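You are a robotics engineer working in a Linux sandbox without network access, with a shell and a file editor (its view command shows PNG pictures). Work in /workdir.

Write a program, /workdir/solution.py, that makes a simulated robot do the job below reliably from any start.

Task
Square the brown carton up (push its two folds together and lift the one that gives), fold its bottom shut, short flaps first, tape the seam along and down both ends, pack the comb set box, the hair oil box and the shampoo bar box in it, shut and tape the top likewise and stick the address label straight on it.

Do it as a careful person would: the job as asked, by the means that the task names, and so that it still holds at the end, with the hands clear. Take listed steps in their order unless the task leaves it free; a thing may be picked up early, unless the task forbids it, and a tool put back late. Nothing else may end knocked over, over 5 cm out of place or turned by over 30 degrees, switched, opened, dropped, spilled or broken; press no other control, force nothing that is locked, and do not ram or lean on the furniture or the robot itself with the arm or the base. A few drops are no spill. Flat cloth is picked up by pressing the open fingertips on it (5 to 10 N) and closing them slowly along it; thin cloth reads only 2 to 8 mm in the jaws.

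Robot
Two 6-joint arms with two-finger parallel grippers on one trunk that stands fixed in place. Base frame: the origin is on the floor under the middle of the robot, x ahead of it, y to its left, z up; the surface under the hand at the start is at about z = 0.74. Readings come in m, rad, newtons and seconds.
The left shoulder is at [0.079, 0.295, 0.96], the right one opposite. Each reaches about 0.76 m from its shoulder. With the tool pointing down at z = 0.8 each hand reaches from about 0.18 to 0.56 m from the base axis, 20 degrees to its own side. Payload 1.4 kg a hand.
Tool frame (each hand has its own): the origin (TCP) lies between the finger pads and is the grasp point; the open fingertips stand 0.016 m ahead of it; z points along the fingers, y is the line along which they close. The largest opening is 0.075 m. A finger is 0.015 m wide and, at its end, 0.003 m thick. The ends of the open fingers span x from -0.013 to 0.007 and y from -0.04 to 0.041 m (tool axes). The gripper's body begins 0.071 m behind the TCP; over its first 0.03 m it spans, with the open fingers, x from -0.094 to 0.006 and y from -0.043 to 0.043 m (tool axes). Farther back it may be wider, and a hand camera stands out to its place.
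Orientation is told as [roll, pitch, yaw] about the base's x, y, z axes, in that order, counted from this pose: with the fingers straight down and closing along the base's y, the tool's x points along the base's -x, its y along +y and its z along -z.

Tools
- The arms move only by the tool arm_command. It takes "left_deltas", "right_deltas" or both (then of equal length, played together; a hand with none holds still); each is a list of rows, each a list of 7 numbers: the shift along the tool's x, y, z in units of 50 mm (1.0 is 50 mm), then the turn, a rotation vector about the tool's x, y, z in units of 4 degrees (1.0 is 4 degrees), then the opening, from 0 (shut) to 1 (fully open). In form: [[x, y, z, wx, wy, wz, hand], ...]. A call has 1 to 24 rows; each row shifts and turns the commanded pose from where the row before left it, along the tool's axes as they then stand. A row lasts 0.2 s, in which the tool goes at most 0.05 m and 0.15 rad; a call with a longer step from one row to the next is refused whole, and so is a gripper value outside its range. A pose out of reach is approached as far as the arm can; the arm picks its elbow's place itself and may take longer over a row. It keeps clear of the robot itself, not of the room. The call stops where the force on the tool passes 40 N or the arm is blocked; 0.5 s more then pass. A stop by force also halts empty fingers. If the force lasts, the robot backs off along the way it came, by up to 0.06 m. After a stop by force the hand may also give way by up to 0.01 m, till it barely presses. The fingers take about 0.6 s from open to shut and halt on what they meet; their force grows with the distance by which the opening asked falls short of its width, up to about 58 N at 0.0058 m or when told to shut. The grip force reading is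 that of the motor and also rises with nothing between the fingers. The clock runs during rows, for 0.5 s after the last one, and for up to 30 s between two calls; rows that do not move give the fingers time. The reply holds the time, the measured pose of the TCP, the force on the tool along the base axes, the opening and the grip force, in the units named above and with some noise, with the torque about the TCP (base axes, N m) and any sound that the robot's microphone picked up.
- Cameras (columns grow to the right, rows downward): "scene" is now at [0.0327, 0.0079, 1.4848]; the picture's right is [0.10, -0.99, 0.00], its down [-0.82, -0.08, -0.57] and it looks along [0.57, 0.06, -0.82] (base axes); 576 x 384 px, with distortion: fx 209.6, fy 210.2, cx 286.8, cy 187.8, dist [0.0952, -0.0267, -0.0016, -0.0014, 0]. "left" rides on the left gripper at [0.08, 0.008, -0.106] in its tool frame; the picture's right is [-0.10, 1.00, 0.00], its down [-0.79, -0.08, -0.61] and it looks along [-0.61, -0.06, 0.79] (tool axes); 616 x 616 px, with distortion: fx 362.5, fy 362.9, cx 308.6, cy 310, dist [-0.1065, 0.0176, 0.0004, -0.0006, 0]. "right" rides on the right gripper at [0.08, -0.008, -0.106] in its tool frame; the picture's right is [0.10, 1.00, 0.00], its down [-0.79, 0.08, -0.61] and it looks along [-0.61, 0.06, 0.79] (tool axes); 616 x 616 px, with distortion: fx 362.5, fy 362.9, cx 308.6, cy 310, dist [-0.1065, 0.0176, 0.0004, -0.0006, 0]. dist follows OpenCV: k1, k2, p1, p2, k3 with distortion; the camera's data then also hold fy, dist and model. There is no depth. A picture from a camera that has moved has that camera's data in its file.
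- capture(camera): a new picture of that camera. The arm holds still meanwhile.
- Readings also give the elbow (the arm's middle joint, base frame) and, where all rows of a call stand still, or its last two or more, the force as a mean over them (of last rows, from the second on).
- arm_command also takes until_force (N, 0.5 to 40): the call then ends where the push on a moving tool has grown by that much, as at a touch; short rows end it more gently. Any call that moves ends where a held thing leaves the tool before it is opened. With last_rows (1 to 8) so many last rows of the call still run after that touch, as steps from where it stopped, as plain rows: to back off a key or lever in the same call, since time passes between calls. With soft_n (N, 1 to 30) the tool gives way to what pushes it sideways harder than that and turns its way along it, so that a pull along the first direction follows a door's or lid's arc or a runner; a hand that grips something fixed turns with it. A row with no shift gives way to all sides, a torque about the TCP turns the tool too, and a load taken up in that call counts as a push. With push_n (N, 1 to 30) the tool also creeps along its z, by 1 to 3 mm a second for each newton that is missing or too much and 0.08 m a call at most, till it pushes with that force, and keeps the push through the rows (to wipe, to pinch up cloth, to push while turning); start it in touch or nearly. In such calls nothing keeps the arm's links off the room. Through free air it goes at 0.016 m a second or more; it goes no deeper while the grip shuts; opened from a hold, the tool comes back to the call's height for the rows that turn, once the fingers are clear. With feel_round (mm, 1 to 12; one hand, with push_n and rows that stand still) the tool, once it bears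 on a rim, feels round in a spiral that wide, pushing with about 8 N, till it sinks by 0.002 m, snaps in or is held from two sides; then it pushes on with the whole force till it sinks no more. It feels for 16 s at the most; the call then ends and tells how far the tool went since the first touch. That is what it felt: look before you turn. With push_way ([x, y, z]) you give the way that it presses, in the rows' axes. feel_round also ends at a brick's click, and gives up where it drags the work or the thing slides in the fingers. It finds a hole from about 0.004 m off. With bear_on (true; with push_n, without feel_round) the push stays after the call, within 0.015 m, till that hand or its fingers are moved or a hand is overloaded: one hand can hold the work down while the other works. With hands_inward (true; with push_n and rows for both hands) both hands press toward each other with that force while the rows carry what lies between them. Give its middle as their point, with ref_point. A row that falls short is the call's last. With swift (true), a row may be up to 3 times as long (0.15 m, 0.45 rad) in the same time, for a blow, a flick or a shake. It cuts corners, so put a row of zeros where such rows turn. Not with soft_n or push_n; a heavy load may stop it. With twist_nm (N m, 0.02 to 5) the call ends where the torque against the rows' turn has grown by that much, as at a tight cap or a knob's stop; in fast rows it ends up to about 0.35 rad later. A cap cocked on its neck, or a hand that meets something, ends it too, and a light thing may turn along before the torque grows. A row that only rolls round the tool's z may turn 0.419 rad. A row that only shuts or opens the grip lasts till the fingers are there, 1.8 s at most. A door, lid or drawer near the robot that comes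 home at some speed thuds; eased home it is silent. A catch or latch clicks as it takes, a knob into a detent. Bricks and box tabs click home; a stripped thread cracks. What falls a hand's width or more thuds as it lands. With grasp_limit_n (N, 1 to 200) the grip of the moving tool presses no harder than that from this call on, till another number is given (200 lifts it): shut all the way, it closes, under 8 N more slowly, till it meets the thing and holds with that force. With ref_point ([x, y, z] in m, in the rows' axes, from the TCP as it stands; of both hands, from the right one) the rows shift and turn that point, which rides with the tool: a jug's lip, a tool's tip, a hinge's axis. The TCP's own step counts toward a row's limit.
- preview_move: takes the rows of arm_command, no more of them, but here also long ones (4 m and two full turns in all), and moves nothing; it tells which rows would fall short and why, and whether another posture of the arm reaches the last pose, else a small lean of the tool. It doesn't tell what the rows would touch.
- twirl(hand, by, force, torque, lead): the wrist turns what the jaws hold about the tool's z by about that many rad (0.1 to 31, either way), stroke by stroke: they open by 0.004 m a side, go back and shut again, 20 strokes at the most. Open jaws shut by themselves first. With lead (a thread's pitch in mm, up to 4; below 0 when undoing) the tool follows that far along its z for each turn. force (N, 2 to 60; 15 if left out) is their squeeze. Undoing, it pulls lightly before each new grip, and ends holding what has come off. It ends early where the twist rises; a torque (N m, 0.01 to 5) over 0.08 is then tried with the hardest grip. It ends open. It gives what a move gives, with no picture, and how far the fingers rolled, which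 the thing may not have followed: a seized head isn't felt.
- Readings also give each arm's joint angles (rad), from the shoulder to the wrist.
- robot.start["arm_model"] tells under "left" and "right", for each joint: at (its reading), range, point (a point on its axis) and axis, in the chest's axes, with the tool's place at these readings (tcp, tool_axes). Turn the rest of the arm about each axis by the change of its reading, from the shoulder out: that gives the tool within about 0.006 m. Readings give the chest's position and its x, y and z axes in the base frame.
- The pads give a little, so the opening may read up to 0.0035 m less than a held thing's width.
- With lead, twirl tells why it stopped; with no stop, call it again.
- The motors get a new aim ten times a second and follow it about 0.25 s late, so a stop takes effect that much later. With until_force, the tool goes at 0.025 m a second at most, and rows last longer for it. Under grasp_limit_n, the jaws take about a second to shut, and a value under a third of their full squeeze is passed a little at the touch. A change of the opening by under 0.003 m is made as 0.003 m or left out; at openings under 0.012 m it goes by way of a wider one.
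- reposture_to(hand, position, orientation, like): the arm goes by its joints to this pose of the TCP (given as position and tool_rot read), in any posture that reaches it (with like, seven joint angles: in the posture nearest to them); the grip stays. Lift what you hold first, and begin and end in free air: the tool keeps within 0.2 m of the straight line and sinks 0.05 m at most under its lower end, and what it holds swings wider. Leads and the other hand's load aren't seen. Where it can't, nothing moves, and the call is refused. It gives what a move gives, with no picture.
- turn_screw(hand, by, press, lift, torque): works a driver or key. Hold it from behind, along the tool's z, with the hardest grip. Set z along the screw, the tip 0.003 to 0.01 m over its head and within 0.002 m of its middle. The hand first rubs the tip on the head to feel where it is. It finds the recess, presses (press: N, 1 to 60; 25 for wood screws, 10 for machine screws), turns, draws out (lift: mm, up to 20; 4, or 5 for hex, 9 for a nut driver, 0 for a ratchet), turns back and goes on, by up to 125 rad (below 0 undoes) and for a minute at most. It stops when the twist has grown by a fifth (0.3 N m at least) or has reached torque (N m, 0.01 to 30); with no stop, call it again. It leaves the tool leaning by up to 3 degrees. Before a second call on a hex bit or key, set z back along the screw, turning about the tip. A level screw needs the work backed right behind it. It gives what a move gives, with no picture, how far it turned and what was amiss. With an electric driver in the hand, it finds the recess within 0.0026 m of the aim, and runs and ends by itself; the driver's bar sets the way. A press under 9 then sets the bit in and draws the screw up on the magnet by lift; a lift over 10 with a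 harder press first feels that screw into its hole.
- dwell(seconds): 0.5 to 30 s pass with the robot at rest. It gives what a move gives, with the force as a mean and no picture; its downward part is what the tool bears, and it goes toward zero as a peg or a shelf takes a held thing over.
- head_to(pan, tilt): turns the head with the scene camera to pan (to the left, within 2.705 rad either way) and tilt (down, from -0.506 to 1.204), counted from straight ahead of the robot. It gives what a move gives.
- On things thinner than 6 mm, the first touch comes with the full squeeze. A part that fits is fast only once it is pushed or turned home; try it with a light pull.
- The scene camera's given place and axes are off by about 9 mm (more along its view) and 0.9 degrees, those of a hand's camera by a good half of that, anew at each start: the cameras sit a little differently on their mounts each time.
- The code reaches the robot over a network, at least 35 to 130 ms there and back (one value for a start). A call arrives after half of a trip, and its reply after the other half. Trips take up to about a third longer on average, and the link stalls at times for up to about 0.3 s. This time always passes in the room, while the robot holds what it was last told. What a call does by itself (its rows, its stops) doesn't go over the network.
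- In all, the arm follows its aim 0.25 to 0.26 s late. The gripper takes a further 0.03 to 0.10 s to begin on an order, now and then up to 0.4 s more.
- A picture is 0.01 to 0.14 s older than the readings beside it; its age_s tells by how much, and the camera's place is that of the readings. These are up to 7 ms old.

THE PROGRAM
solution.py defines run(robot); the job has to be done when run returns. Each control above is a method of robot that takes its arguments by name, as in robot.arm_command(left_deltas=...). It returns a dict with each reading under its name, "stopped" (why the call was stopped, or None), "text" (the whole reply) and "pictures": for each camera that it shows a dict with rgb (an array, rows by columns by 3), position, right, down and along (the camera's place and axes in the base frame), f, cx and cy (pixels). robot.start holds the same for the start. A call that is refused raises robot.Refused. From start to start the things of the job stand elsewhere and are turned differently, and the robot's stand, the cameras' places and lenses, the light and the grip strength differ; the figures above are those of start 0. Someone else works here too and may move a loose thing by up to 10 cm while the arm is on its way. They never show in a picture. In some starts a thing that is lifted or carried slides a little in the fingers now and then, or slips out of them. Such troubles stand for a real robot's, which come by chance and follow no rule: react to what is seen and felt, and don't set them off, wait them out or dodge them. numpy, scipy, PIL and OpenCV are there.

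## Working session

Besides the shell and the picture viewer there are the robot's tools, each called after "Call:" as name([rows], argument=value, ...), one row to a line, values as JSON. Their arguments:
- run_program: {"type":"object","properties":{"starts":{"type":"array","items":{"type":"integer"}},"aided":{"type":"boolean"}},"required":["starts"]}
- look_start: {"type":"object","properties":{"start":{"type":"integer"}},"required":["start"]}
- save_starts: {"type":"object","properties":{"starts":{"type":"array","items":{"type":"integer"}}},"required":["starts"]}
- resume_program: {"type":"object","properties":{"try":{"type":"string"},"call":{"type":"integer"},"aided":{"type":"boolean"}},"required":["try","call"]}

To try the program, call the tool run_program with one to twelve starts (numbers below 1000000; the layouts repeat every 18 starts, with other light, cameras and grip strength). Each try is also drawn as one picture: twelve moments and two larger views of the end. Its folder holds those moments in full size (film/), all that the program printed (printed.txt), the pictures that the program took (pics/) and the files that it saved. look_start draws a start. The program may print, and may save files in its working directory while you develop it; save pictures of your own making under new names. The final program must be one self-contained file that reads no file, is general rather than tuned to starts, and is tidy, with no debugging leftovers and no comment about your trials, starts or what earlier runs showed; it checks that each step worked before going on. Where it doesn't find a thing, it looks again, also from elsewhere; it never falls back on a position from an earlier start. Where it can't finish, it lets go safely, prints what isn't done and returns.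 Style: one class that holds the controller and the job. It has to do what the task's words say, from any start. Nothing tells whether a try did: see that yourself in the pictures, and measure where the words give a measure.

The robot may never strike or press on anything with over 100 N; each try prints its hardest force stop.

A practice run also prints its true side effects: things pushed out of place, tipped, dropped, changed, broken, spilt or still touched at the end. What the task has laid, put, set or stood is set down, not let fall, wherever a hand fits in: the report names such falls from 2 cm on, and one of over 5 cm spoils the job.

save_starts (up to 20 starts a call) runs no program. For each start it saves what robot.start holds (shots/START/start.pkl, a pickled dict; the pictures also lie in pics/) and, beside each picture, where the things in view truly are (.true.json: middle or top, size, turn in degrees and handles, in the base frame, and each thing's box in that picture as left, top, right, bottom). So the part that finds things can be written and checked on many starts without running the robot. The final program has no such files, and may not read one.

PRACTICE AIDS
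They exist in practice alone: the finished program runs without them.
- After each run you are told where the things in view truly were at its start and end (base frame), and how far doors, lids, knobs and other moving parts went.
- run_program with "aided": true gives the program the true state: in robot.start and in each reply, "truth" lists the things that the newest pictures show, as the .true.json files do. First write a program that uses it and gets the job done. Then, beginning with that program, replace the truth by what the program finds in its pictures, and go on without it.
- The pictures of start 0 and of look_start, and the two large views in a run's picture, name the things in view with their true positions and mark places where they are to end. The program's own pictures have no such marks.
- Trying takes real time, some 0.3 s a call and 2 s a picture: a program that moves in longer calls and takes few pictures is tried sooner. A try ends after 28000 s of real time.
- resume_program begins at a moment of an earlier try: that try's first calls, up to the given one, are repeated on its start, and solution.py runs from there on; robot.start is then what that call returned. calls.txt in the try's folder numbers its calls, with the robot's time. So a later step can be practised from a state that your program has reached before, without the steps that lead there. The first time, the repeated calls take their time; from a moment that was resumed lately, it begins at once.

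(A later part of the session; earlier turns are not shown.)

```bash
cd /workdir && cat src/25_things.py src/30_survey.py
```

```text
    # ------------------------------------------------------------------ things

    # A thing's state is its position, its roll, pitch and yaw. A box's goes on with its size; the carton's with the
    # angle of its corners and those of its four upper flaps. The carton's frame lies on the table, under the middle
    # of what it rests on.

    @staticmethod
    def frame_of(state):
        return pose(state[:3], rot(Z, state[5]) @ rot(Y, state[4]) @ rot(X, state[3]))

    def place(self, name):
        return self.frame_of(self.things[name])

    def put(self, name, frame):
        """Note a thing's new place."""
        angles = Rotation.from_matrix(frame[:3, :3]).as_euler("xyz", degrees=True)
        self.things[name] = np.r_[frame[:3, 3], angles, self.things[name][6:]]

    def size(self, name):
        """A box's width, length and height, as it lies."""
        return self.things[name][6:] if name in BOXES else np.zeros(3)

    def bend(self, **angles):
        """Note new angles of the carton's corners and flaps."""
        self.things["carton"] = self.things["carton"].copy()
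        for name, angle in angles.items():
            self.things["carton"][ANGLES[name]] = angle

    def angle(self, name):
        return self.things["carton"][ANGLES[name]]

    def rim(self, frame=None):
        """The frame in the middle of the standing carton's upper rim."""
        frame = self.place("carton") if frame is None else frame
        return frame @ pose((HEIGHT + (0.0025 if self.stance == "upright" else FLAP + 0.001)) * Z)

    def carton_parts(self, corner, flaps):
        across = WIDTH * (rot(Z, corner) @ -Y)
        corners = [sx * across / 2 + sy * LENGTH / 2 * Y for sx, sy in ((-1, -1), (-1, 1), (1, 1), (1, -1), (-1, -1))]
        middle = {"lying": pose((0, across[1] / 2, BOARD + across[0] / 2), rot(Y, -90)),
                  "upside down": pose((HEIGHT / 2 + 0.0015 + FLAP) * Z), "upright": pose((HEIGHT / 2 + 0.003) * Z),
                  "on its side": pose((FLAP / 2 - 0.001, 0, 0.0865), rot(Y, -90))}[self.stance]
        parts = []
        for i, (a, b) in enumerate(zip(corners, corners[1:])):
            span, along = np.linalg.norm(b - a), unit(b - a)
            inward = np.cross(along, Z)
            wall = middle @ pose((a + b - inward * BOARD) / 2, np.column_stack([inward, along, Z]))
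            hinge = HEIGHT / 2 + (0.0015, -0.0025)[i % 2]
            parts.append((wall, (0.003, span + BOARD, 2 * hinge)))
            parts.append((wall @ pose(hinge * Z, rot(Y, flaps[i])) @ pose(FLAP / 2 * Z), (0.003, span - BOARD, FLAP)))
            if self.stance in ("lying", "upside down"):
                parts.append((wall @ pose(-(hinge + FLAP / 2) * Z), (0.003, span - BOARD, FLAP)))
        return parts + [(middle @ pose(-HEIGHT / 2 * Z), (WIDTH, LENGTH, 0.003))] * (self.stance == "on its side")

    def parts(self, name, state=None, whole=False):
        """The boxes of a thing that have its colour; with `whole`, the others too."""
        state = self.things[name] if state is None else state
        if name == "carton":
            parts = self.carton_parts(state[6], state[7:])
        elif name == "gun":
            across, thick = (.106, .054) if whole else (.0725, .001)
            parts = [(pose(HUB - thick / 2 * Z, rot(Z, a)), (across, across / 5, thick)) for a in np.arange(8) * 22.5]
            if abs(state[3]) > 90 and not whole:
                # From below, the gun's plate hides most of its hub.
                parts = [(pose((HUB[0], HUB[1] + y, 0.003)), (2 * np.sqrt(.037 ** 2 - y ** 2), .009, .001)) for y in (.014, .023, .032)]
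            parts += [(pose(HANDLE), (.128, .019, .03))] + [(pose((.12, -.04, .027)), (.07, .05, .054))] * whole
        elif name == "label":
            parts = [(pose(), LABEL)]
        else:
            parts = [(pose(), state[6:])]
        frame = self.frame_of(state)
        return [(frame @ local, size) for local, size in parts]

    def obstacles(self, *left_out):
        """The boxes of everything known that no hand holds, by name."""
        return {n: [self.fixtures[n]] if n in self.fixtures else self.parts(n, whole=True)
                for n in [*self.fixtures, *self.things] if n not in (*left_out, *self.held.values())}

    def surroundings(self, *left_out):
        return solids(sum(self.obstacles(*left_out).values(), []))

    # ------------------------------------------------------------------ seeing

    @staticmethod
    def chroma(rgb):
        light = np.log(np.maximum(rgb.astype(np.float32), 0) + 4)
        return light[..., ::2] - light[..., 1:2]

    def balance(self, views):
        """Find each camera's cast, from where greys, the table and the carton lie among its colours."""
        casts = np.stack(np.meshgrid(np.arange(-12, 25), np.arange(-36, -3), indexing="ij"), -1).reshape(-1, 2)
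        for camera in CAMERAS:
            rgb = np.vstack([cv2.blur(v["rgb"], (3, 3))[::3, ::3].reshape(-1, 3) for v in views if v["camera"] == camera])
            counts = np.histogram2d(*self.chroma(rgb[rgb[:, 1] > 45]).T, 200, [(-1.005, 0.995)] * 2)[0]
            density = np.log(cv2.GaussianBlur(counts, (0, 0), 1.5) + 1)
            spots = [casts + 100 + np.round(np.array(COLOURS[c][0]) * 100).astype(int) for c in ("grey", "table", "brown")]
            self.table_colour[camera] = casts[np.argmax(sum(density[tuple(s.T)] for s in spots))] / 100

    def share(self, view, rgb, colours):
        """How much nearer (0 to 1) pixel values are to these colours than to any other."""
        if colours == ("white",):
            if "white" not in view:
                sample = view["rgb"][::4, ::4]
                table = sample[self.share(view, sample, ("table",)) > 0.7, 1]
                view["white"] = 0.75 * np.percentile(table, 70) if len(table) > 50 else 90
            return np.minimum(self.share(view, rgb, ("grey",)), np.clip(0.5 + 1.5 * (rgb[..., 1] / view["white"] - 1), 0, 1))
        chroma = self.chroma(rgb) - self.table_colour[view["camera"]].astype(np.float32)
        if colours == ("brown",):
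            # The carton's dark inside, lit by its own walls, is more strongly coloured.
            chroma *= np.clip(rgb[..., 1:2] / np.float32(42), 0.6, 1)
        nearest = [np.inf, np.inf]
        for colour, samples in COLOURS.items():
            for u, v in samples:
                distance = np.hypot(chroma[..., 0] - u, chroma[..., 1] - v)
                nearest[colour in colours] = np.minimum(nearest[colour in colours], distance)
        return nearest[0] / (nearest[0] + nearest[1])

    def clear_of_robot(self, view):
        """Mask of the pixels that the robot does not hide."""
        if "clear" not in view:
            rim = np.vstack([np.linspace(a, b, 20) for a, b in itertools.combinations(CORNERS[1::2], 2)])
            groups = [rim * TRUNK[1] + TRUNK[0]]
            for h, (q, width) in view["arms"].items():
                centres, radii = self.balls(h, self.true_pose(h, q), width, loaded=False)
                shells = centres[:, None] + (radii[:, None, None] + 0.002) * np.vstack([CORNERS * 1.3, np.eye(3), -np.eye(3)])
                members = [range(8), range(8, 16), range(16, 20), [18, 20, 21], [19, 22, 23, 24, 25],
                           range(25, 31), range(30, 34)]
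                if view["camera"] == h:
                    del members[3]
                groups += [shells[list(m)].reshape(-1, 3) for m in members]
            view["clear"] = view["valid"].copy()
            for points in groups:
                ahead = points[apply(inverse(view["frame"]), points)[:, 2] > 0.02]
                if len(ahead) > 2:
                    cv2.fillConvexPoly(view["clear"], cv2.convexHull(self.project(view, ahead).astype(np.int32)), 0)
        return view["clear"]

    def sample(self, view, pixels):
        """Values at a grid of pixels, and which of them show something besides the robot."""
        pixels = np.clip(pixels, -9, 2000).astype(np.float32)
        rgb = cv2.remap(view["rgb"].astype(np.float32), pixels, None, cv2.INTER_LINEAR)
        return rgb, cv2.remap(self.clear_of_robot(view), pixels, None, cv2.INTER_NEAREST) > 0

    @staticmethod
    def grid(xs, ys, height):
        return np.stack(np.meshgrid(np.arange(*xs, CELL), np.arange(*ys, CELL), height, indexing="ij"), -1)[:, :, 0]

    def patches(self, view, rgb, colours):
        """Where a picture shows these colours; print on white counts as white."""
        mask = np.uint8(self.share(view, rgb, colours) > 0.5)
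        return cv2.morphologyEx(mask, cv2.MORPH_CLOSE, np.ones((5, 5))) if colours == ("white",) else mask

    def top_view(self, views, colours, height):
        """A map of one height: from +1 where all views show these colours to -1 where none does."""
        grid = self.grid(*MAP, height)
        hits, seen = np.zeros((2,) + grid.shape[:2], np.float32)
        for view in views:
            rgb, clear = self.sample(view, self.project(view, grid))
            hits += clear * self.patches(view, rgb, colours)
            seen += clear
        return (2 * hits - seen) / (seen + 0.2)

    def best_match(self, evidence, template, turns):
        """Score, x, y and yaw at which a square template fits a map best."""
        best, middle = (-np.inf,), (len(template) - 1) / 2
        for yaw in turns:
            turn = cv2.getRotationMatrix2D((middle, middle), float(yaw), 1)
            score = cv2.filter2D(evidence, -1, cv2.warpAffine(template.astype(np.float32), turn, template.shape),
                                 borderType=cv2.BORDER_CONSTANT)
            i, j = np.unravel_index(score.argmax(), score.shape)
            best = max(best, (score[i, j] / np.abs(template).sum(), MAP[0][0] + i * CELL, MAP[1][0] + j * CELL, yaw))
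        return best

    def search(self, name, views, turns):
        """Move a thing's state to where its footprint best covers its colour, at any of these yaws."""
        state = self.things[name] * np.r_[0, 0, 1, 1, 1, 0, np.ones(len(self.things[name]) - 6)]
        frames, sizes = solids(self.parts(name, state))
        top = np.max(frames[:, 2, 3] + np.sum(np.abs(frames[:, 2, :3]) * sizes, 1) / 2)
        reach = (np.max(np.linalg.norm(frames[:, :2, 3], axis=1) + np.linalg.norm(sizes, axis=1) / 2) // CELL + 5) * CELL
        cells = self.grid((-reach, reach + CELL / 2), (-reach, reach + CELL / 2), 2.0)
        lines = unit((0.002, 0.002, -1)) * np.ones((cells[..., 0].size, 1))
        inside = binary_fill_holes(np.isfinite(first_hit(cells.reshape(-1, 3), lines, frames, sizes + 0.002)).reshape(cells.shape[:2]))
        template = 1.7 * inside - 0.7 * binary_dilation(inside, iterations=4)
        evidence = self.top_view(views, self.colours[name], top - 0.002)
        taken = distances(self.grid(*MAP, top).reshape(-1, 3), *self.surroundings(name, "table")).min(1, initial=1) < 0.004
        evidence[taken.reshape(evidence.shape)] = -0.3
        state[[0, 1, 5]] = self.best_match(evidence, template, turns)[1:]
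        self.things[name] = state

    def outline(self, view, name, radius, colours):
        """Seek a thing's outline within so many pixels of where it is expected.

        Returns how many points of it are in sight and, for those found, their part, place, normal and pixel.
        """
        frames, sizes = solids(self.parts(name))
        part, local, along = edge_points(sizes, 0.014 if name == "carton" else 0.008)
        origin, axes = view["frame"][:3, 3], view["frame"][:3, :3]
        points = placed(frames[part], local)
        pixels = self.project(view, points)
        tangent = self.project(view, placed(frames[part], local + 0.004 * along)) - pixels
        normals = tangent[:, ::-1] * (1, -1) / (np.linalg.norm(tangent, axis=1, keepdims=True) + 1e-9)
        covered = [np.isfinite(first_hit(origin, self.sight_lines(view, pixels + s * normals) @ axes.T, frames, sizes)) for s in (-0.3, 0.3)]
        normals[covered[1]] *= -1
        keep = np.flatnonzero((covered[0] != covered[1]) & (np.linalg.norm(tangent, axis=1) > 0.4)
                              & np.all((pixels > 0) & (pixels < view["rgb"].shape[1::-1]), axis=1))
        hidden = first_hit(origin, self.sight_lines(view, pixels[keep]) @ axes.T, *self.surroundings(name))
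        keep = keep[hidden > np.linalg.norm(points[keep] - origin, axis=1) - 0.012]
        if len(keep) == 0:
            return 0, keep, local[keep], normals[keep], pixels[keep]
        offsets = np.arange(-radius - 4, radius + 4.1, 0.5)
        rgb, clear = self.sample(view, pixels[keep, None] + offsets[:, None] * normals[keep, None])
        total = np.cumsum(np.clip(2 * self.share(view, cv2.blur(rgb, (2, 1)), colours) - 0.5, 0, 1), axis=1)
        drop = (2 * total[:, 8:-8] - total[:, :-16] - total[:, 16:]) / 8
        best = np.argmax(drop - 0.25 * (offsets[8:-8] / radius) ** 2, axis=1)
        rows = np.arange(len(keep))
        slope = np.sum((rgb[:, 2:] - rgb[:, :-2]) ** 2, axis=2)
        near = best[:, None] + 7 + np.arange(-3, 4)
        weights = slope[rows[:, None], near] ** 2 + 1e-9
        offset = np.sum(offsets[near + 1] * weights, axis=1) / weights.sum(1)
        in_sight = clear[:, 2 * radius:2 * radius + 17].all(1)
        found = clear[rows[:, None], best[:, None] + np.arange(17)].all(1) & (drop[rows, best] > 0.4)
        keep = keep[found]
        return in_sight.sum(), part[keep], local[keep], normals[keep], pixels[keep] + offset[found, None] * normals[keep]

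    def fit(self, spreads, views, radii=(12, 8, 4, 3), cameras=False):
        """Fit things to their outlines; `spreads` tells for each how far each number of its state may be off.

        With `cameras`, the robot's errors are fitted too. Returns for each thing the part of its outline that was
        found where it now belongs, and how many points that are.
        """
        prior = {n: self.things[n] for n in spreads}
        free = {n: np.flatnonzero(spreads[n]) for n in spreads}
        cuts = np.cumsum([len(f) for f in free.values()])
        x = np.r_[np.zeros(cuts[-1]), np.concatenate([self.errors[c] for c in CAMERAS]) / ERROR_SPREAD if cameras else []]

        def states(x):
            changed = {n: prior[n].copy() for n in spreads}
            for n, change in zip(spreads, np.split(x, cuts)):
                changed[n][free[n]] += change * np.array(spreads[n])[free[n]]
            return changed

        def misses(x):
            frames = {n: solids(self.parts(n, state))[0] for n, state in states(x).items()}
            errors = self.split_errors(x[cuts[-1]:]) if cameras else None
            eyes = [self.camera_frame(v, errors) if cameras else v["frame"] for v in views]
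            return np.concatenate([np.sum((self.project(views[i], placed(frames[n][part], local), eyes[i]) - pixels) * normals, 1)
                                   for i, n, _, part, local, normals, pixels in sights])

        def residuals(x):
            return np.r_[misses(x) * trust / 2, x[:cuts[-1]], self.error_prior(x[cuts[-1]:]) if cameras else []]

        for radius in radii:
            sights = [(i, n, *self.outline(v, n, radius, self.colours[n])) for i, v in enumerate(views) for n in spreads]
            for scale in (radius / 2, radius / 5):
                trust = 1 / np.sqrt(1 + (misses(x) / scale) ** 2) ** 1.5
                x = x + newton_step(residuals, x)
            self.things.update(states(x))
            if cameras:
                self.adopt_errors(x[cuts[-1]:], views)
        agree = np.abs(misses(x)) < 2
        owner = np.repeat([s[1] for s in sights], [len(s[3]) for s in sights])
        return {n: (agree[owner == n].sum() / (1 + sum(s[2] for s in sights if s[1] == n)), agree[owner == n].sum()) for n in spreads}

    # ------------------------------------------------------------------ the room

    def survey(self):
        """Look at the table from all sides, calibrate the robot on those views and find everything."""
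        views = []
        for angles in (REST,) + SURVEY + (REST,):
            self.move(**{h: [(f, FULL_OPENING) for f in self.by_joints(h, self.motor_angles(h, self.aim[h]), np.radians(angles))]
                         for h in HANDS}, speed=1.25)
            views += self.looks(*(CAMERAS if angles in (REST, SURVEY[1], SURVEY[4], SURVEY[8]) else HANDS))
        self.balance(views)
        self.calibrate(views)
        self.things["carton"] = np.r_[0, 0, TABLE, 0, 0, 0, 2, np.zeros(4)]
        self.search("carton", views, range(-88, 90, 4))
        for name, height in [("gun", 0), ("label", 0.075)] + [(n, size[2] / 2) for n, size in BOXES.items()]:
            self.things[name] = np.r_[0, 0, TABLE + height, 0, 0, 0, BOXES.get(name, ())]
            self.search(name, views, self.things["carton"][5] + np.arange(-90, 270 if name == "gun" else 90, 5))
            self.rough_fit(name, views[::3])
        spreads = {n: np.pad(ON_TABLE, (0, len(state) - 6)) for n, state in self.things.items()}
        self.fit(spreads, views, (8, 4))
        self.note_feeder()
        seen = self.fit(spreads, views, (6, 4, 3), cameras=True)
        self.note_feeder()
        self.map_room(views)
        self.last_seen = {name: (self.stance, state) for name, state in self.things.items()}
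        for name, (agreement, _) in seen.items():
            if agreement < 0.55:
                self.observe(name)
        self.note_feeder()

    def note_feeder(self):
        self.fixtures["feeder"] = self.place("label") @ pose(FEEDER[0]), FEEDER[1]

    def map_room(self, views):
        """Find the table's corner by the side wall, and the things that have to be left alone."""
        cells, heading = self.grid(*MAP, TABLE), self.things["carton"][5]
        frames, sizes = self.surroundings()
        taken = distances(cells.reshape(-1, 3), frames, sizes + (0, 0, 0.15)).min(1).reshape(cells.shape[:2]) < 0.015
        table = np.where(taken, 1, self.top_view(views, ("table",), TABLE)).astype(np.float32)
        table[(cells[..., 0] < 0.17) & (np.abs(cells[..., 1]) < 0.44)] = -0.5
        near, bins, best = np.linalg.norm(cells[..., :2], axis=2) < 0.8, np.arange(-1, 1, CELL), (-np.inf,)
        for yaw in np.arange(-25, 26) + np.round(heading):
            local = cells[near] @ rot(Z, yaw)
            sums = np.histogram2d(-local[:, 0], local[:, 1], bins, weights=table[near] - 0.1)[0].cumsum(0).cumsum(1)
            i, j = np.unravel_index(sums.argmax(), sums.shape)
            best = max(best, (sums[i, j], yaw, -bins[i + 1], bins[j + 1]))
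        self.table_corner = on_table(0, 0, best[1]) @ pose((*best[2:], 0))
        self.fixtures["table"] = self.table_corner @ pose((1, -1, -0.1)), (2.02, 2, 0.2)
        self.fixtures["wall"] = self.table_corner @ pose((0, 0.1, 0)), (4, 0.2, 2)

        width, length, lean = LEAFLET
        x, y, _ = np.moveaxis(self.grid(*[(-0.26, 0.261)] * 2, 0), 2, 0)
        sheet = (x > 0) & (x < 0.07) & (np.abs(y) < width / 2)
        template = 2.0 * sheet - ((x > -0.04) & (x < 0.07) & (np.abs(y) < width / 2 + 0.03))
        taken |= np.any(apply(inverse(self.table_corner), cells)[..., :2] * (1, -1) < (0.15, 0), axis=2)
        evidence = np.where(taken, 0, self.top_view(views, ("white",), TABLE) - table + 0.5).astype(np.float32) / 2
        score, *foot = self.best_match(evidence, template, best[1] + np.arange(-30, 31, 2))
        if score > 0.2:
            self.fixtures["leaflet"] = on_table(*foot) @ pose(rotation=rot(Y, lean)) @ pose((0.04, 0, length / 2)), (0.09, width + 0.02, length)

        cloth = (self.top_view(views, ("yellow",), TABLE + 0.015) > 0).astype(np.uint8)
        for contour in cv2.findContours(cloth, cv2.RETR_EXTERNAL, cv2.CHAIN_APPROX_NONE)[0]:
            if cv2.contourArea(contour) * CELL ** 2 > 0.004:
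                centre, size, yaw = cv2.minAreaRect(cells[contour[:, 0, 1], contour[:, 0, 0], :2].astype(np.float32))
                self.fixtures[f"cloth {len(self.fixtures)}"] = on_table(*centre, yaw), (*size, 0.07)
```

```bash
cd /workdir && cat src/35_look.py src/38_plan.py
```

```text
    # ------------------------------------------------------------------ keeping track of things

    def within_reach(self, hand, frame):
        """A pose near this one that keeps well off the joints' limits."""
        q = np.clip(self.motor_angles(hand, frame), JOINT_LOW + (0.12, 0.12, 0.5, 0.12, 0.12, 0.12), JOINT_HIGH - 0.12)
        return self.true_pose(hand, q)

    def lookout(self, hand, target, wrist):
        """A pose with the wrist at a place, from which a hand's camera sees a point."""
        rotation = tool_axes(target - wrist + 0.07 * Z, -Z - 0.5 * X) @ rot(Y, 18)
        return self.within_reach(hand, pose(wrist + rotation @ (0.044, 0, 0.1663), rotation))

    def withdraw(self, target, post=0):
        """Take the free hands away to where they look at a point."""
        for h in sorted(HANDS, key=lambda h: -self.aim[h][2, 3]):
            if not self.held[h]:
                self.travel(h, self.lookout(h, target, np.array(LOOKOUTS[post]) * (1, SIDE[h], 1)), FULL_OPENING)
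            if not self.rehearsing:
                self.regain_command(h)

    def centre(self, name):
        return solids(self.parts(name))[0][:, :3, 3].mean(0)

    def spreads(self, name):
        """How far each number of a thing's state may be off."""
        if name in self.held.values():
            return np.array([0.006] * 3 + [4.0] * 3)
        if name != "carton":
            return np.pad(ON_TABLE, (0, len(self.things[name]) - 6))
        return np.r_[ON_TABLE, 8 if self.stance == "lying" else 2, 0, [12 * (self.stance in STANDING)] * 3]

    def rough_fit(self, name, views):
        """Shift, turn and bend a thing till it best covers its colour in the views."""
        evidence = [(2.0 * self.patches(v, v["rgb"][::2, ::2], self.colours[name]) - 1) * self.clear_of_robot(v)[::2, ::2] for v in views]
        start, spreads = self.things[name], self.spreads(name)
        free = np.flatnonzero(spreads)
        flap = free >= ANGLES["near"]

        def state(x):
            return start + spreads * (x @ np.eye(len(start))[free])

        def cost(x, _):
            frames, sizes = solids(self.parts(name, state(x)))
            corners = np.array([apply(f, CORNERS * s) for f, s in zip(frames, sizes)])
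            covered = 0
            for view, colour in zip(views, evidence):
                mask = np.zeros(colour.shape, np.uint8)
                for pixels in self.project(view, corners):
                    cv2.fillConvexPoly(mask, cv2.convexHull(np.clip(pixels * 8, -8e4, 8e4).astype(np.int32)), 1, shift=4)
                covered += colour[mask > 0].sum()
            return np.abs(x) @ np.where(flap, 10, 3) - covered

        low, high = (np.where(flap, (limit - start[free]) / spreads[free], span) for limit, span in ((-30, -5), (110, 5)))
        self.things[name] = state(minimise(cost, np.zeros(len(free)), low, high, finest=0.015)[0])

    def near_flap(self, views):
        """The near flap stands before the carton's own brown, so its angle is told by the contrast along its edges."""
        angles, parts, score = np.arange(max(-20, self.angle("near") - 56), 81, 2), self.parts("carton"), 0
        span = parts.pop(1)[1][1]
        others = solids(parts + sum(self.obstacles("carton").values(), []))
        edge = [(0, y * span, FLAP) for y in np.linspace(-0.45, 0.45, 14)] + [(0, y * span, z) for y in (-0.5, 0.5) for z in (0.045, 0.06, 0.075)]
        points, beside = (np.vstack([apply(self.hinge("near", a), edge + step * np.repeat([Y, Z], (14, 6), 0)) for a in angles])
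                          for step in (0, 0.004))
        for view in views:
            origin, pixels, radius = view["frame"][:3, 3], self.project(view, points), 2 if view["camera"] == "scene" else 4
            normals = (self.project(view, beside) - pixels)[:, ::-1] * (1, -1)
            normals /= np.linalg.norm(normals, axis=1, keepdims=True) + 1e-9
            rgb, clear = self.sample(view, pixels[:, None] + np.arange(-radius, radius + 1)[:, None] * normals[:, None])
            ranges, light = np.linalg.norm(points - origin, axis=1), np.log(rgb.sum(2) + 30)
            in_sight = clear.all(1) & (first_hit(origin, (points - origin) / ranges[:, None], *others) > ranges - 0.01)
            contrast = np.minimum(5 * np.abs(light[:, 2:] - light[:, :-2]).max(1), 1)
            score += (in_sight * (contrast - 0.4)).reshape(len(angles), -1).sum(1)
        score = score - 3 * np.minimum(np.abs(angles - self.angle("near")) / 15, 1)
        return angles[score.argmax()] if score.max() > 6 else self.angle("near")

    def locate(self, name, views):
        """Correct a thing's state from views; returns the part of its outline that was found."""
        self.rough_fit(name, views)
        if name == "carton" and self.stance in STANDING:
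            self.fit({name: self.spreads(name)}, views, (6, 4))
            self.bend(near=self.near_flap(views))
        agreement, count = self.fit({name: self.spreads(name)}, views, (6, 4, 3))[name]
        if name == "carton":
            self.bend(far=min(self.angle("far"), 90))
        return agreement * min(1, count / 25)

    def tipped(self, name):
        """The states of a thing that lies on another of its sides."""
        x, y, z, roll, _, yaw, *size = self.things[name]
        if name == "gun":
            return [np.array([x, y, 2 * TABLE + GUN_HEIGHT - z, 180 - abs(roll), 0, yaw])]
        sizes = [s for s in itertools.permutations(size) if s[0] < s[1] and s[2] < 0.1 and s != tuple(size)] if name in BOXES else []
        return [np.r_[x, y, TABLE + s[2] / 2, 0, 0, yaw, s] for s in sizes]

    def observe(self, name):
        """Look at a thing and correct its state. Where it is not as expected, it may be as last seen, elsewhere or tipped."""
        guesses = [(self.stance, self.things[name])]
        stance, state = self.last_seen[name]
        if not np.array_equal(state, self.things[name]):
            guesses.append((stance if name == "carton" else self.stance, state))
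        target, views, half = self.centre(name), [], 180 if name == "gun" else 90
        tries = [*itertools.product(((), range(-32, 33, 4), range(36, 2 * half - 35, 4)), guesses),
                 *[(range(-half, half, 4), (self.stance, state)) for state in self.tipped(name)]]
        for post in range(len(LOOKOUTS)):
            self.withdraw(target, post)
            if name in self.held.values():
                return
            views += self.looks(*CAMERAS)
            found = []
            for turns, (self.stance, self.things[name]) in tries:
                if turns:
                    self.search(name, views, self.things[name][5] + turns)
                found.append((self.locate(name, views) - 0.03 * bool(turns), self.stance, self.things[name]))
                if found[-1][0] > 0.65:
                    break
            agreement, self.stance, self.things[name] = max(found, key=lambda f: f[0])
            if agreement > 0.55 - 0.05 * post:
                self.last_seen[name] = self.stance, self.things[name]
                return
            target = self.centre(name)
            self.stance, self.things[name] = guesses[0]
        raise Failed(f"the {name} is not to be found")

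    def glance(self, name):
        """With the hands about to touch a thing, make sure that it still stands where it was seen."""
        if self.rehearsing:
            return
        views, before = self.looks(*CAMERAS), self.things[name]
        in_sight = sum(self.outline(v, name, 4, self.colours[name])[0] for v in views)
        agreement = self.locate(name, views)
        change = np.abs(self.things[name] - before)
        if in_sight > 25 and (agreement < 0.2 or np.hypot(*change[:2]) > 0.012 or change[5] > 8):
            raise Failed(f"the {name} has been moved")
        if name == "carton" or agreement < 0.45:
            self.things[name] = before

    # ------------------------------------------------------------------ rehearsal

    def strain(self, what, margin, comfort):
        """Count a margin that is less than comfortable: 1 where nothing is left of it."""
        self.strains[what] = max(self.strains.get(what, 0), max(0, 1 - margin / comfort) ** 2)
        if sum(self.strains.values()) > self.tolerated:
            raise Failed("the step is too strained")

    def judge(self, rows):
        """Go through rows in thought, minding the joints' limits and the gaps around the arms."""
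        for h, listed in rows.items():
            self.strain((h, "reach"), self.reach(h, [frame for _, _, frame in listed]), 0.1)
        passed = {h: [] for h in rows}
        for row in zip(*rows.values()):
            for h, (self.opening[h], self.push[h], self.aim[h]) in zip(rows, row):
                if self.push[h].any():
                    q = self.pushing(h, self.motor_angles(h, self.aim[h]))
                    self.strain((h, "reach"), min(np.min(q - JOINT_LOW), np.min(JOINT_HIGH - q)) + 0.05, 0.1)
            arms = {h: self.balls(h, self.aim[h], self.opening[h]) for h in HANDS}
            self.strain("arms", self.gap_between(*arms.values()) - self.leeway + 0.005, 0.015)
            for h in rows:
                self.strain((h, "body"), self.body_gap(h, self.aim[h], arms[h]), 0.012)
                passed[h].append(np.column_stack(arms[h]))
        for name, boxes in self.obstacles().items():
            for h in rows:
                balls = np.array(passed[h])
                if name in self.touched:
                    balls = balls[:, -12:]
                elif name == "table":
                    balls = balls[:, np.r_[2:8, 10:22, -12:0]]
                balls = balls.reshape(-1, 4)
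                gap = np.min(distances(balls[:, :3], *solids(boxes)) - balls[:, 3:])
                self.strain((h, name), max(gap, gap / 8) if name.startswith("cloth") else gap, 0.008)

    def sweep(self, name, *places):
        """Note that a thing passes through these places; in a rehearsal, mind what it would meet there."""
        if not self.rehearsing:
            return
        frames, sizes = solids(self.parts(name, whole=True))
        part, local, _ = edge_points(sizes, 0.03)
        local = apply(inverse(self.place(name)), placed(frames[part], local))
        points = np.vstack([apply(place, local) for place in places])
        for other, boxes in {**self.obstacles(name, "table"), "trunk": [(pose(TRUNK[0]), TRUNK[1])]}.items():
            gap = distances(points, *solids(boxes)).min()
            self.strain((name, other), min(gap, 6 * gap), 0.015)

    def stand(self, name, place):
        """Note that a thing comes to stand at a place; in a rehearsal, mind that it has room there."""
        self.put(name, place)
        self.sweep(name, place)
        if self.rehearsing:
            self.strain((name, "table"), apply(inverse(self.table_corner), place[:3, 3])[0] - 0.06 * (name not in BOXES) - 0.01, 0.03)

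    def rehearse(self, step, values, tolerated=np.inf):
        """How much a step would strain; the rehearsal is given up past what is tolerated."""
        before = {n: getattr(self, n) for n in CHANGING}
        self.__dict__.update({n: copy.copy(value) for n, value in before.items()})
        self.rehearsing, self.strains, self.tolerated = True, {}, tolerated
        try:
            with contextlib.suppress(Failed):
                step(**values)
        finally:
            self.__dict__.update(before, rehearsing=False)
        return sum(self.strains.values())

    def plan(self, step, **settings):
        """The least strain of a step and the values for it; each setting is given as (preferred, lowest, highest)."""
        preferred, low, high = np.array(list(settings.values()), float).reshape(-1, 3).T

        def cost(x, best):
            fee = np.sum(((x - preferred) / (high - low)) ** 2)
            return fee + (self.rehearse(step, dict(zip(settings, x)), best - fee) if fee < best else 0)

        values = dict(zip(settings, minimise(cost, preferred, low, high, enough=0.05)[0])) if settings else {}
        return self.rehearse(step, values), values

    def do(self, step, **settings):
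        """Do a step with the values that strain least."""
        strain, values = self.plan(step, **settings)
        self.check(strain < MOST_STRAIN, "there is no room for it")
        step(**values)

    def choose(self, steps, **settings):
        """The strain, the step and the values of the first of these steps that is easy, or else of the easiest."""
        planned = []
        for step in steps:
            strain, values = self.plan(step, **settings)
            planned.append((strain, step, values))
            if strain < 1:
                break
        return min(planned, key=lambda p: p[0])

    @staticmethod
    def around(x, y, yaw, span=1.0):
        """Settings for a place on the table."""
        return {name: (value, value - span * reach, value + span * reach)
                for name, value, reach in (("x", x, 0.15), ("y", y, 0.15), ("yaw", yaw, 45))}

    def station(self, step, start, **settings):
        """The least strain of a step and the carton's best place for it, sought from a place (x, y, yaw)."""
        def there(x, y, yaw, **values):
            self.sweep("carton", *[blend(self.place("carton"), on_table(x, y, yaw), t) for t in (0.5, 0.75)])
            self.stand("carton", on_table(x, y, yaw))
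            step(**values)

        def slid(x, y, yaw, **values):
            slide(x, y, yaw, **{name: values.pop("slide " + name) for name in ways})
            self.withdraw(self.centre("carton"))
            step(**values)

        slide, ways = self.sliding()
        strain, values = self.plan(there, **self.around(*start), **settings)
        if self.plan(functools.partial(slide, values["x"], values["y"], values["yaw"]), **ways)[0] > 1.5:
            strain, values = self.plan(slid, **self.around(*start), **settings, **{"slide " + n: way for n, way in ways.items()})
        return strain, (values["x"], values["y"], values["yaw"])

    def make_room(self, step, start, **settings):
        """Slide the carton to a better place if it stands badly for a step."""
        strain = self.plan(step, **settings)[0]
        least, place = self.station(step, start, **settings) if strain > 1 else (strain, None)
        for _ in range(3):
            if strain < max(1, least + 0.7) or np.all(np.abs(self.things["carton"][[0, 1, 5]] - place) < (0.006, 0.008, 3)):
                return
            self.do(self.sliding()[0], **self.around(*place, 0.04), **self.sliding()[1])
            self.observe("carton")
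            strain = self.plan(step, **settings)[0]

    def work(self, step, start, **settings):
        self.make_room(step, start, **settings)
        self.do(step, **settings)
```

```bash
cd /workdir && cat src/50_tape.py src/55_pack.py
```

```text
    # ------------------------------------------------------------------ taking and setting down

    def hold(self, hand, name, tool=None):
        """Note that a hand holds a thing, as it lies to a tool pose; with None, that it holds nothing."""
        self.held[hand], self.load[hand], self.working_point[hand] = name, (0.0, TIP), TIP
        self.carried[hand] = np.zeros((0, 4))
        if name:
            self.grasp[hand] = grasp = inverse(self.aim[hand] if tool is None else tool) @ self.place(name)
            if name == "gun":
                balls = GUN_BALLS
                self.load[hand], self.working_point[hand] = (GUN_WEIGHT, apply(grasp, GUN_CENTRE)), apply(grasp, ROLLER)
            else:
                points = edge_points(solids(self.parts(name))[1], 0.04)[1]
                balls = np.column_stack([points, np.full(len(points), 0.001)])
            self.carried[hand] = np.column_stack([apply(grasp, balls[:, :3]), balls[:, 3]])

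    def bringing(self, hand, place):
        """The tool pose that has what the hand holds at a place."""
        return place @ inverse(self.grasp[hand])

    def lay(self, hand, x, y, yaw):
        """Set what a hand holds down on the table."""
        name = self.held[hand]
        place = self.frame_of(np.r_[x, y, self.things[name][2:5], yaw])
        goal = self.bringing(hand, place)
        self.touched = (name,)
        self.travel(hand, shifted(goal, 0.06 * Z))
        self.move(**{hand: shifted(goal, 0.025 * Z)}, speed=0.7)
        self.settle(hand, tolerance=0.003)
        self.move(**{hand: shifted(goal, 0.002 * Z)}, speed=0.3)
        self.hold(hand, None)
        self.stand(name, place)
        self.move(**{hand: goal}, speed=0.3)
        self.grip(hand, self.size(name)[0] + 0.012 if name in BOXES else 0.05)
        self.move(**{hand: shifted(goal, 0.08 * Z)})

    def put_back(self, hand):
        """Set what a hand holds down where it was taken."""
        self.do(functools.partial(self.lay, hand), **self.around(*self.things[self.held[hand]][[0, 1, 5]], 0.3))

    def on_handle(self, back=0.0):
        """A level frame in the gun's handle, with x towards its head."""
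        return on_table(*apply(self.place("gun"), GRIP - back * X)[:2], self.things["gun"][5]) @ pose(GRIP[2] * Z)

    def grip_gun(self, rotation, back=0.0, up=0.0, force=200):
        """Close the fingers on the lying gun's handle."""
        def handle(over=0.0):
            return self.on_handle(back) @ pose((up + over) * Z, rotation)

        self.touched = ("gun",)
        self.travel("right", handle(0.06), 0.055)
        self.glance("gun")
        self.gun_home = self.gun_home or tuple(self.things["gun"][[0, 1, 5]])
        self.move(right=handle(0.045))
        self.settle("right")
        self.move(right=handle(), speed=0.5)
        self.settle("right")
        self.move(right=0.03 + 0.04 * abs(rotation[2, 1]))
        self.grip("right", 0.0, force)
        self.check(0.012 < self.width("right") < 0.028 + 0.03 * abs(rotation[2, 1]), "the gun's handle is not in the fingers")

    def take_gun(self, yaw, lean, tilt=0.0):
        """Lift the gun, with the camera towards its end (yaw 0) or its head (yaw 180). In a tilted hand it turns till
        its handle lies flat on the pads."""
        self.grip_gun(rot(X, tilt) @ down(yaw, lean), up=0.00015 * abs(tilt))
        self.hold("right", "gun", self.on_handle() @ pose(0.00015 * abs(tilt) * Z, down(yaw, lean)))
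        self.move(right=[shifted(self.aim["right"], up * Z) for up in (0.025, 0.06 + 0.001 * abs(tilt))], speed=0.4)

    def move_gun(self, end, x, y, yaw, lean, tilt):
        self.take_gun(end, lean, tilt)
        self.lay("right", x, y, yaw)

    def flip_gun(self, end, first, last):
        """Turn the gun end over end. Its handle swivels in a light grip while its head stays on the table.

        The stages give its slope, how far ahead its head is and how hard the hand bears down; first and last are leans.
        """
        back, up, length = 0.065, 0.006, 0.279
        stages = [(20, .27, 0), (40, .23, 0), (55, .18, 0), (68, .18, 2), (80, .18, 3), (90, .18, 3), (100, .18, 3), (112, .18, 3),
                  (124, .18, 2), (136, .18, 0), (150, .13, 0), (165, .1, 0), (180, .09, 0)]

        def swung(slope, head, press):
            point = head * X + rot(Y, slope) @ (-length, 0, 0.028 * np.sign(90 - slope)) + (0.028 * np.sign(slope - 90), 0, up - 0.028)
            return start @ pose(point, down(end, first + (last - first) * slope / 180)), -press * Z

        self.grip_gun(down(end, first), back, up, 14)
        start = self.on_handle(back)
        self.stand("gun", start @ pose(((0.118 + length) / 2, 0, GUN_HEIGHT / 2 - GRIP[2]), rot(Y, 180))
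                   @ pose(((0.118 + length) / -2, 0, GRIP[2] - GUN_HEIGHT / 2)) @ inverse(start) @ self.place("gun"))
        self.move(right=[swung(*stage) for stage in stages], speed=0.4)
        self.grip("right", 0.05)
        self.move(right=shifted(self.aim["right"], 0.08 * Z))

    # ------------------------------------------------------------------ taping

    def tape_seam(self, roll, midway, slope):
        """Roll the tape up the right end, along the seam and down the left end, and cut it.

        The roller presses with the force `roll`, while the left hand holds the carton.
        """
        rim, hold = self.rim(), 12.0

        def gun(y, z, slope, along=0.0, up=0.0):
            rotation = np.column_stack([-Z, -Y, -X]) @ rot(Z, 98 - slope)
            return self.bringing("right", rim @ pose((0, y, z) - rotation @ ROLLER, rotation)), rim[:3, :3] @ (0, along, up)

        def on_seam(z, force=0.0, against=0.0):
            return touch(rim, (0, 0.075, 0.003 + z), down(-90, 27), (0, against, -force))

        def beside(z, force=0.0, against=0.0):
            return touch(rim, (0.062, 0.01, 0.002 + z), rot((-0.64, 0.77, 0), 47) @ down(-60), (0, against, -force))

        def lead(*path, speed=0.3):
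            self.follow("right", path, 0.018, "the gun's roller is off its way", speed)

        self.touched = ("carton",)
        self.travel("left", on_seam(0.085)[0], FULL_OPENING)
        self.glance("carton")
        self.move(left=on_seam(0.06))
        self.settle("left")
        self.move(left=[on_seam(0.04, 3), on_seam(0.02, 7), (*on_seam(0, hold), 0.06)], speed=0.5)
        self.travel("right", gun(-0.17, 0.03, 90)[0])
        self.move(right=gun(-0.15, -0.064, 90))
        self.settle("right")
        self.move(right=gun(-0.135, -0.064, 90), speed=0.2)
        self.move(on_seam(0, hold, -0.65 * roll), gun(-0.135, -0.057, 90, roll), 0.5)
        self.move(right=gun(-0.135, -0.004, 90, roll), speed=0.2)
        landing = -0.105 + np.clip(self.miss("right") @ rim[:3, 1] - 0.01, 0, 0.012)
        self.move(on_seam(0, hold), gun(-0.135, -0.004, 90, 0.5), 0.5)
        self.move(right=[gun(-0.134, 0.014, 88), gun(landing - 0.002, 0.018, 86)], speed=0.4)
        lead(gun(landing, 0.013, 86, 0, -roll), gun(-0.085, 0.013, 87, 1, -roll), gun(midway, 0.013, slope, 1, -roll))
        self.bend(near=90, far=90, left=92, right=92)
        self.move(left=[on_seam(0), shifted(on_seam(0.03)[0], 0.01 * rim[:3, 1]), (*beside(0.025), 0.0), beside(0.01)])
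        self.move(left=beside(0), speed=0.3)
        self.move(left=beside(0, hold))
        lead(gun(0.03, 0.013, 58, 1, -roll), gun(0.112, 0.013, 44, 1, -roll))
        lead([gun(0.116, 0.013, 43), gun(0.139, 0.012, 42), gun(0.142, -0.014, 41), gun(0.135, -0.016, 41)])
        self.sounds = ""
        for force in roll + np.array([0, 1.2, 2.4]):
            self.move(beside(0, hold, 0.55 * force), gun(0.135, -0.019, 41, -force, -1), 0.5)
            if "rip" in self.sounds:
                break
        lead(gun(0.135, -0.057, 41, -force, -1), speed=0.2)
        self.sounds = ""
        for slope in (56, 62, 68):
            self.move(right=gun(0.123 + max(0.012, -0.0275 * np.cos(np.radians(slope + 63))), -0.057, slope, -4), speed=0.3)
            if "snap" in self.sounds:
                break
        self.move(beside(0, hold), gun(0.141, -0.05, slope), 0.5)
        self.move(right=gun(0.155, -0.05, slope))
        self.move(left=[beside(0), beside(0.025)])
        self.withdraw(rim[:3, 3])
        self.move(right=[gun(0.16, -0.05, slope), gun(0.16, 0.05, slope)])

    def tape_contrast(self):
        """How much redder and less blue than the carton beside them are points down both ends, and points along the seam."""
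        rim, legs = self.rim(), (-0.012, -0.022, -0.032)
        points = np.array([(0, y, z) for y in (-0.123, 0.123) for z in legs] + [(0, y, 0.002) for y in np.linspace(-0.11, 0.11, 12)])
        normals, best = np.repeat([-Y, Y, Z], (3, 3, 12), 0), np.full(len(points), -np.inf)
        views = self.looks(*CAMERAS)
        self.travel("right", self.lookout("right", apply(rim, points[0]), apply(rim, (-0.22, -0.3, 0.2))))
        for opening in (FULL_OPENING, 0.0):
            self.grip("right", opening)
            views += self.looks("right")
        self.withdraw(rim[:3, 3])
        for view in views:
            rgb, clear = self.sample(view, self.project(view, apply(rim, points[:, None] + np.outer((-0.012, 0.012, -0.05, 0.05), X))))
            blue, lines = self.chroma(rgb) @ (-1, 1), apply(inverse(rim), view["frame"][:3, 3]) - points
            facing = clear.all(1) & (np.sum(lines * normals, 1) > 0.2 * np.linalg.norm(lines, axis=1))
            best[facing] = np.maximum(best, blue[:, 2:].min(1) - blue[:, :2].mean(1))[facing]
        return best[:6], best[6:]

    def tape_is_on(self):
        return all(np.all(contrast[np.isfinite(contrast)] > least) for contrast, least in zip(self.tape_contrast(), (0.08, 0.3)))

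    # ------------------------------------------------------------------ packing

    def box_frame(self, name):
        """A frame on a box's top, with y along it and x away from the robot."""
        x, y, _, _, _, yaw, width, _, height = self.things[name]
        return on_table(x, y, wrapped(yaw, 180)) @ pose(height * Z), width

    def draw_box(self, name, by, pitch):
        """Hook the fingertips behind a box and draw it out: towards the robot or, with a pitch over 90, away from it."""
        (top, width), side = self.box_frame(name), np.sign(90 - pitch)

        def hook(x, z, pull=0.0, press=0.0):
            return touch(top, (side * (width / 2 + x), 0, z), rot(Y, pitch) @ tool_axes(X, Y), (-side * pull, 0, -press))

        self.touched = (name, "label", "feeder")
        self.travel("left", hook(-0.025, 0.025)[0], 0.0)
        self.glance(name)
        self.settle("left")
        self.move(left=[hook(0.008, 0.004), hook(0.013, -0.004), -3 * Z, hook(0.013 - by, -0.004, 2, 3), 0 * Z], speed=0.3)
        self.move(left=hook(-by, 0.02))
        self.stand(name, shifted(self.place(name), -side * (by - 0.005) * top[:3, 0]))

    def take_box(self, name, along, lean, tilt):
        """Grip a box lightly across its width and lift it. In a tilted hand it turns till it lies flat on the pads."""
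        width, depth = self.size(name)[0], DEPTH[name] - 0.0002 * tilt

        def top(up, tilt=tilt):
            return touch(self.box_frame(name)[0], (0, along, -depth), rot(Y, tilt) @ down(-90, lean))[0] @ pose(-up * rot(Y, lean) @ Z)

        self.touched = (name,)
        self.travel("left", top(0.055), width + 0.012 + 0.0002 * tilt)
        self.glance(name)
        self.follow("left", [top(0.041), top(depth + 0.012)], 0.012, "something is in the hand's way", 0.7)
        self.settle("left")
        self.follow("left", [top(depth / 2), top(0)], 0.012, "something is in the hand's way", 0.5)
        self.settle("left")
        self.move(left=width + 0.006)
        self.grip("left", 0.0, 9)
        self.check(abs(self.width("left") - width) < 0.007, f"the {name} is not in the fingers")
        self.hold("left", name, top(0, 0))
        self.move(left=shifted(top(0), 0.065 * Z), speed=0.6)

    def stow_box(self, name):
        """Lower a box to the carton's floor and, unless it is the last, push it to a long wall."""
        carton, (width, _, height), side = self.place("carton"), self.size(name), WALL[name]
        x, y, floor = 0.012 * side - 0.002 * (side == 0), -0.032, 0.008

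        def box(up, x=x):
            lean = np.interp(up, (0.06, 0.19), (3 + 250 * x, 16))
            turn = rot(Z, 0 if self.grasp["left"][0, 1] > 0 else 180)
            return self.bringing("left", carton @ pose((x, y, floor + up), rot(Y, -lean)) @ pose(height / 2 * Z, turn))

        def tips(x, z):
            return touch(carton, (x, y, floor + z), rot(Y, -5 - 250 * x) @ down(-90, 16))

        self.touched = ("carton", name)
        self.travel("left", box(0.21))
        self.settle("left")
        self.move(left=[box(0.16), box(0.11), box(0.06), box(0.04)], speed=0.7)
        self.move(left=box(0.002), speed=0.3)
        self.check(self.width("left") > width - 0.007, f"the {name} has left the fingers")
        self.grip("left", width + 0.007 + 0.005 * abs(side))
        self.hold("left", None)
        self.put(name, carton @ pose((side * (0.082 - width / 2), y, floor + height / 2)))
        self.move(left=box(0.055), speed=0.6)
        if side:
            behind = x - side * (width / 2 + 0.014)
            self.grip("left", 0.0, 9)
            self.check(self.width("left") < 0.004, f"the {name} hangs between the fingers")
            self.follow("left", [tips(behind, height + 0.012), tips(behind, 0.012)], 0.014, f"there is no gap beside the {name}", 0.6)
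            self.move(left=tips(side * (0.079 - width), 0.012), speed=0.4)
            self.move(left=[tips(side * 0.015, 0.015), tips(0, 0.07)], speed=0.7)
        self.move(left=[box(0.06, 0), box(0.13, 0), box(0.2, 0)])

    def packed_share(self, name):
        """How much of a box shows inside the carton, seen from above. Shade is left out: it looks orange there."""
        def above(along, lean):
            self.travel("left", carton @ pose((0, along, 0.225), down(-90, lean)), FULL_OPENING)

        carton, (width, length, height) = self.place("carton"), BOXES[name]
        self.do(above, along=(0.03, -0.02, 0.05), lean=(16, 0, 30))
        view, = self.looks("left")
        self.withdraw(carton[:3, 3])
        rgb, clear = self.sample(view, self.project(view, apply(carton, self.grid((-0.08, 0.08), (-0.115, 0.115), 0.008 + height))))
        lit = rgb.max(2) > 0.65 * np.percentile(rgb.max(2), 72)
        return np.sum(clear & lit & (self.share(view, rgb, self.colours[name]) > 0.55)) * CELL ** 2 / (width * length)

    # ------------------------------------------------------------------ labelling

    def take_label(self, pitch, swing):
        """Pinch the label's free end and peel it off the feeder."""
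        def pinch(x, z=0.0):
            return touch(self.place("label"), (x, 0, z), rot(Z, swing) @ rot(Y, pitch) @ tool_axes(X, Y))[0]

        self.touched = ("label", "feeder")
        self.travel("left", pinch(-0.075, 0.008), 0.03)
        self.glance("label")
        self.settle("left")
        self.move(left=pinch(-0.043), speed=0.3)
        self.settle("left")
        self.move(left=0.012)
        self.grip("left", 0.0)
        self.hold("left", "label")
        self.move(left=[pinch(-0.043, 0.008), pinch(-0.04, 0.025), pinch(-0.04, 0.06), pinch(-0.06, 0.1)], speed=0.4)

    def dab(self, place, x, y):
        """Press on the label with closed fingertips; wiping would drag the carton along."""
        def tips(z, force=0.0):
            return touch(self.rim(), (*apply(inverse(self.rim()) @ place, (x, y, 0))[:2], 0.002 + z), down(40, 20), -force * Z)

        return [tips(0.012), tips(0), tips(0, 5), tips(0, 5), tips(0), tips(0.012)]

    def lay_label(self):
        """Lay the label along the seam, half over the tape, and let go while the other hand presses it on."""
        place = self.rim() @ pose((0.035, 0, 0.002), rot(Z, -90))

        def end(x, z, tip):
            return self.bringing("left", place @ pose((x, 0, z), rot(Y, tip)) @ pose(0.043 * X))

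        self.touched = ("carton", "label")
        self.travel("left", end(-0.035, 0.075, 0))
        self.settle("left")
        self.move(left=[end(-0.03, 0.05, 0), end(-0.036, 0.03, 2), end(-0.041, 0.014, 5), end(-0.043, 0.009, 7)], speed=0.3)
        leaving = [end(-0.05, 0.009, 7), end(-0.07, 0.009, 7), end(-0.1, 0.025, 7)]
        self.hold("left", None)
        self.put("label", place)
        self.travel("right", shifted(self.dab(place, 0.045, 0)[0][0], 0.02 * Z), 0.0)
        self.move(right=self.dab(place, 0.045, 0) + self.dab(place, 0.02, 0) + self.dab(place, 0.01, 0)[:3], speed=0.5)
        self.move(left=[0.012] + leaving, speed=0.2)
        self.move(right=self.dab(place, 0.01, 0)[4:], speed=0.5)

    def press_label(self):
        """Dab all over the label, going on from the end that is stuck."""
        place = self.place("label") @ pose(rotation=rot(Z, 0 if self.place("label")[:3, 0] @ self.rim()[:3, 1] < 0 else 180))
        self.touched = ("carton", "label")
        self.travel("right", shifted(self.dab(place, 0.047, 0.02)[0][0], 0.02 * Z), 0.0)
        for x in np.linspace(0.047, -0.047, 6):
            self.move(right=self.dab(place, x, 0.02) + self.dab(place, x, -0.02), speed=0.5)
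        self.move(right=shifted(self.aim["right"], 0.03 * Z))
```

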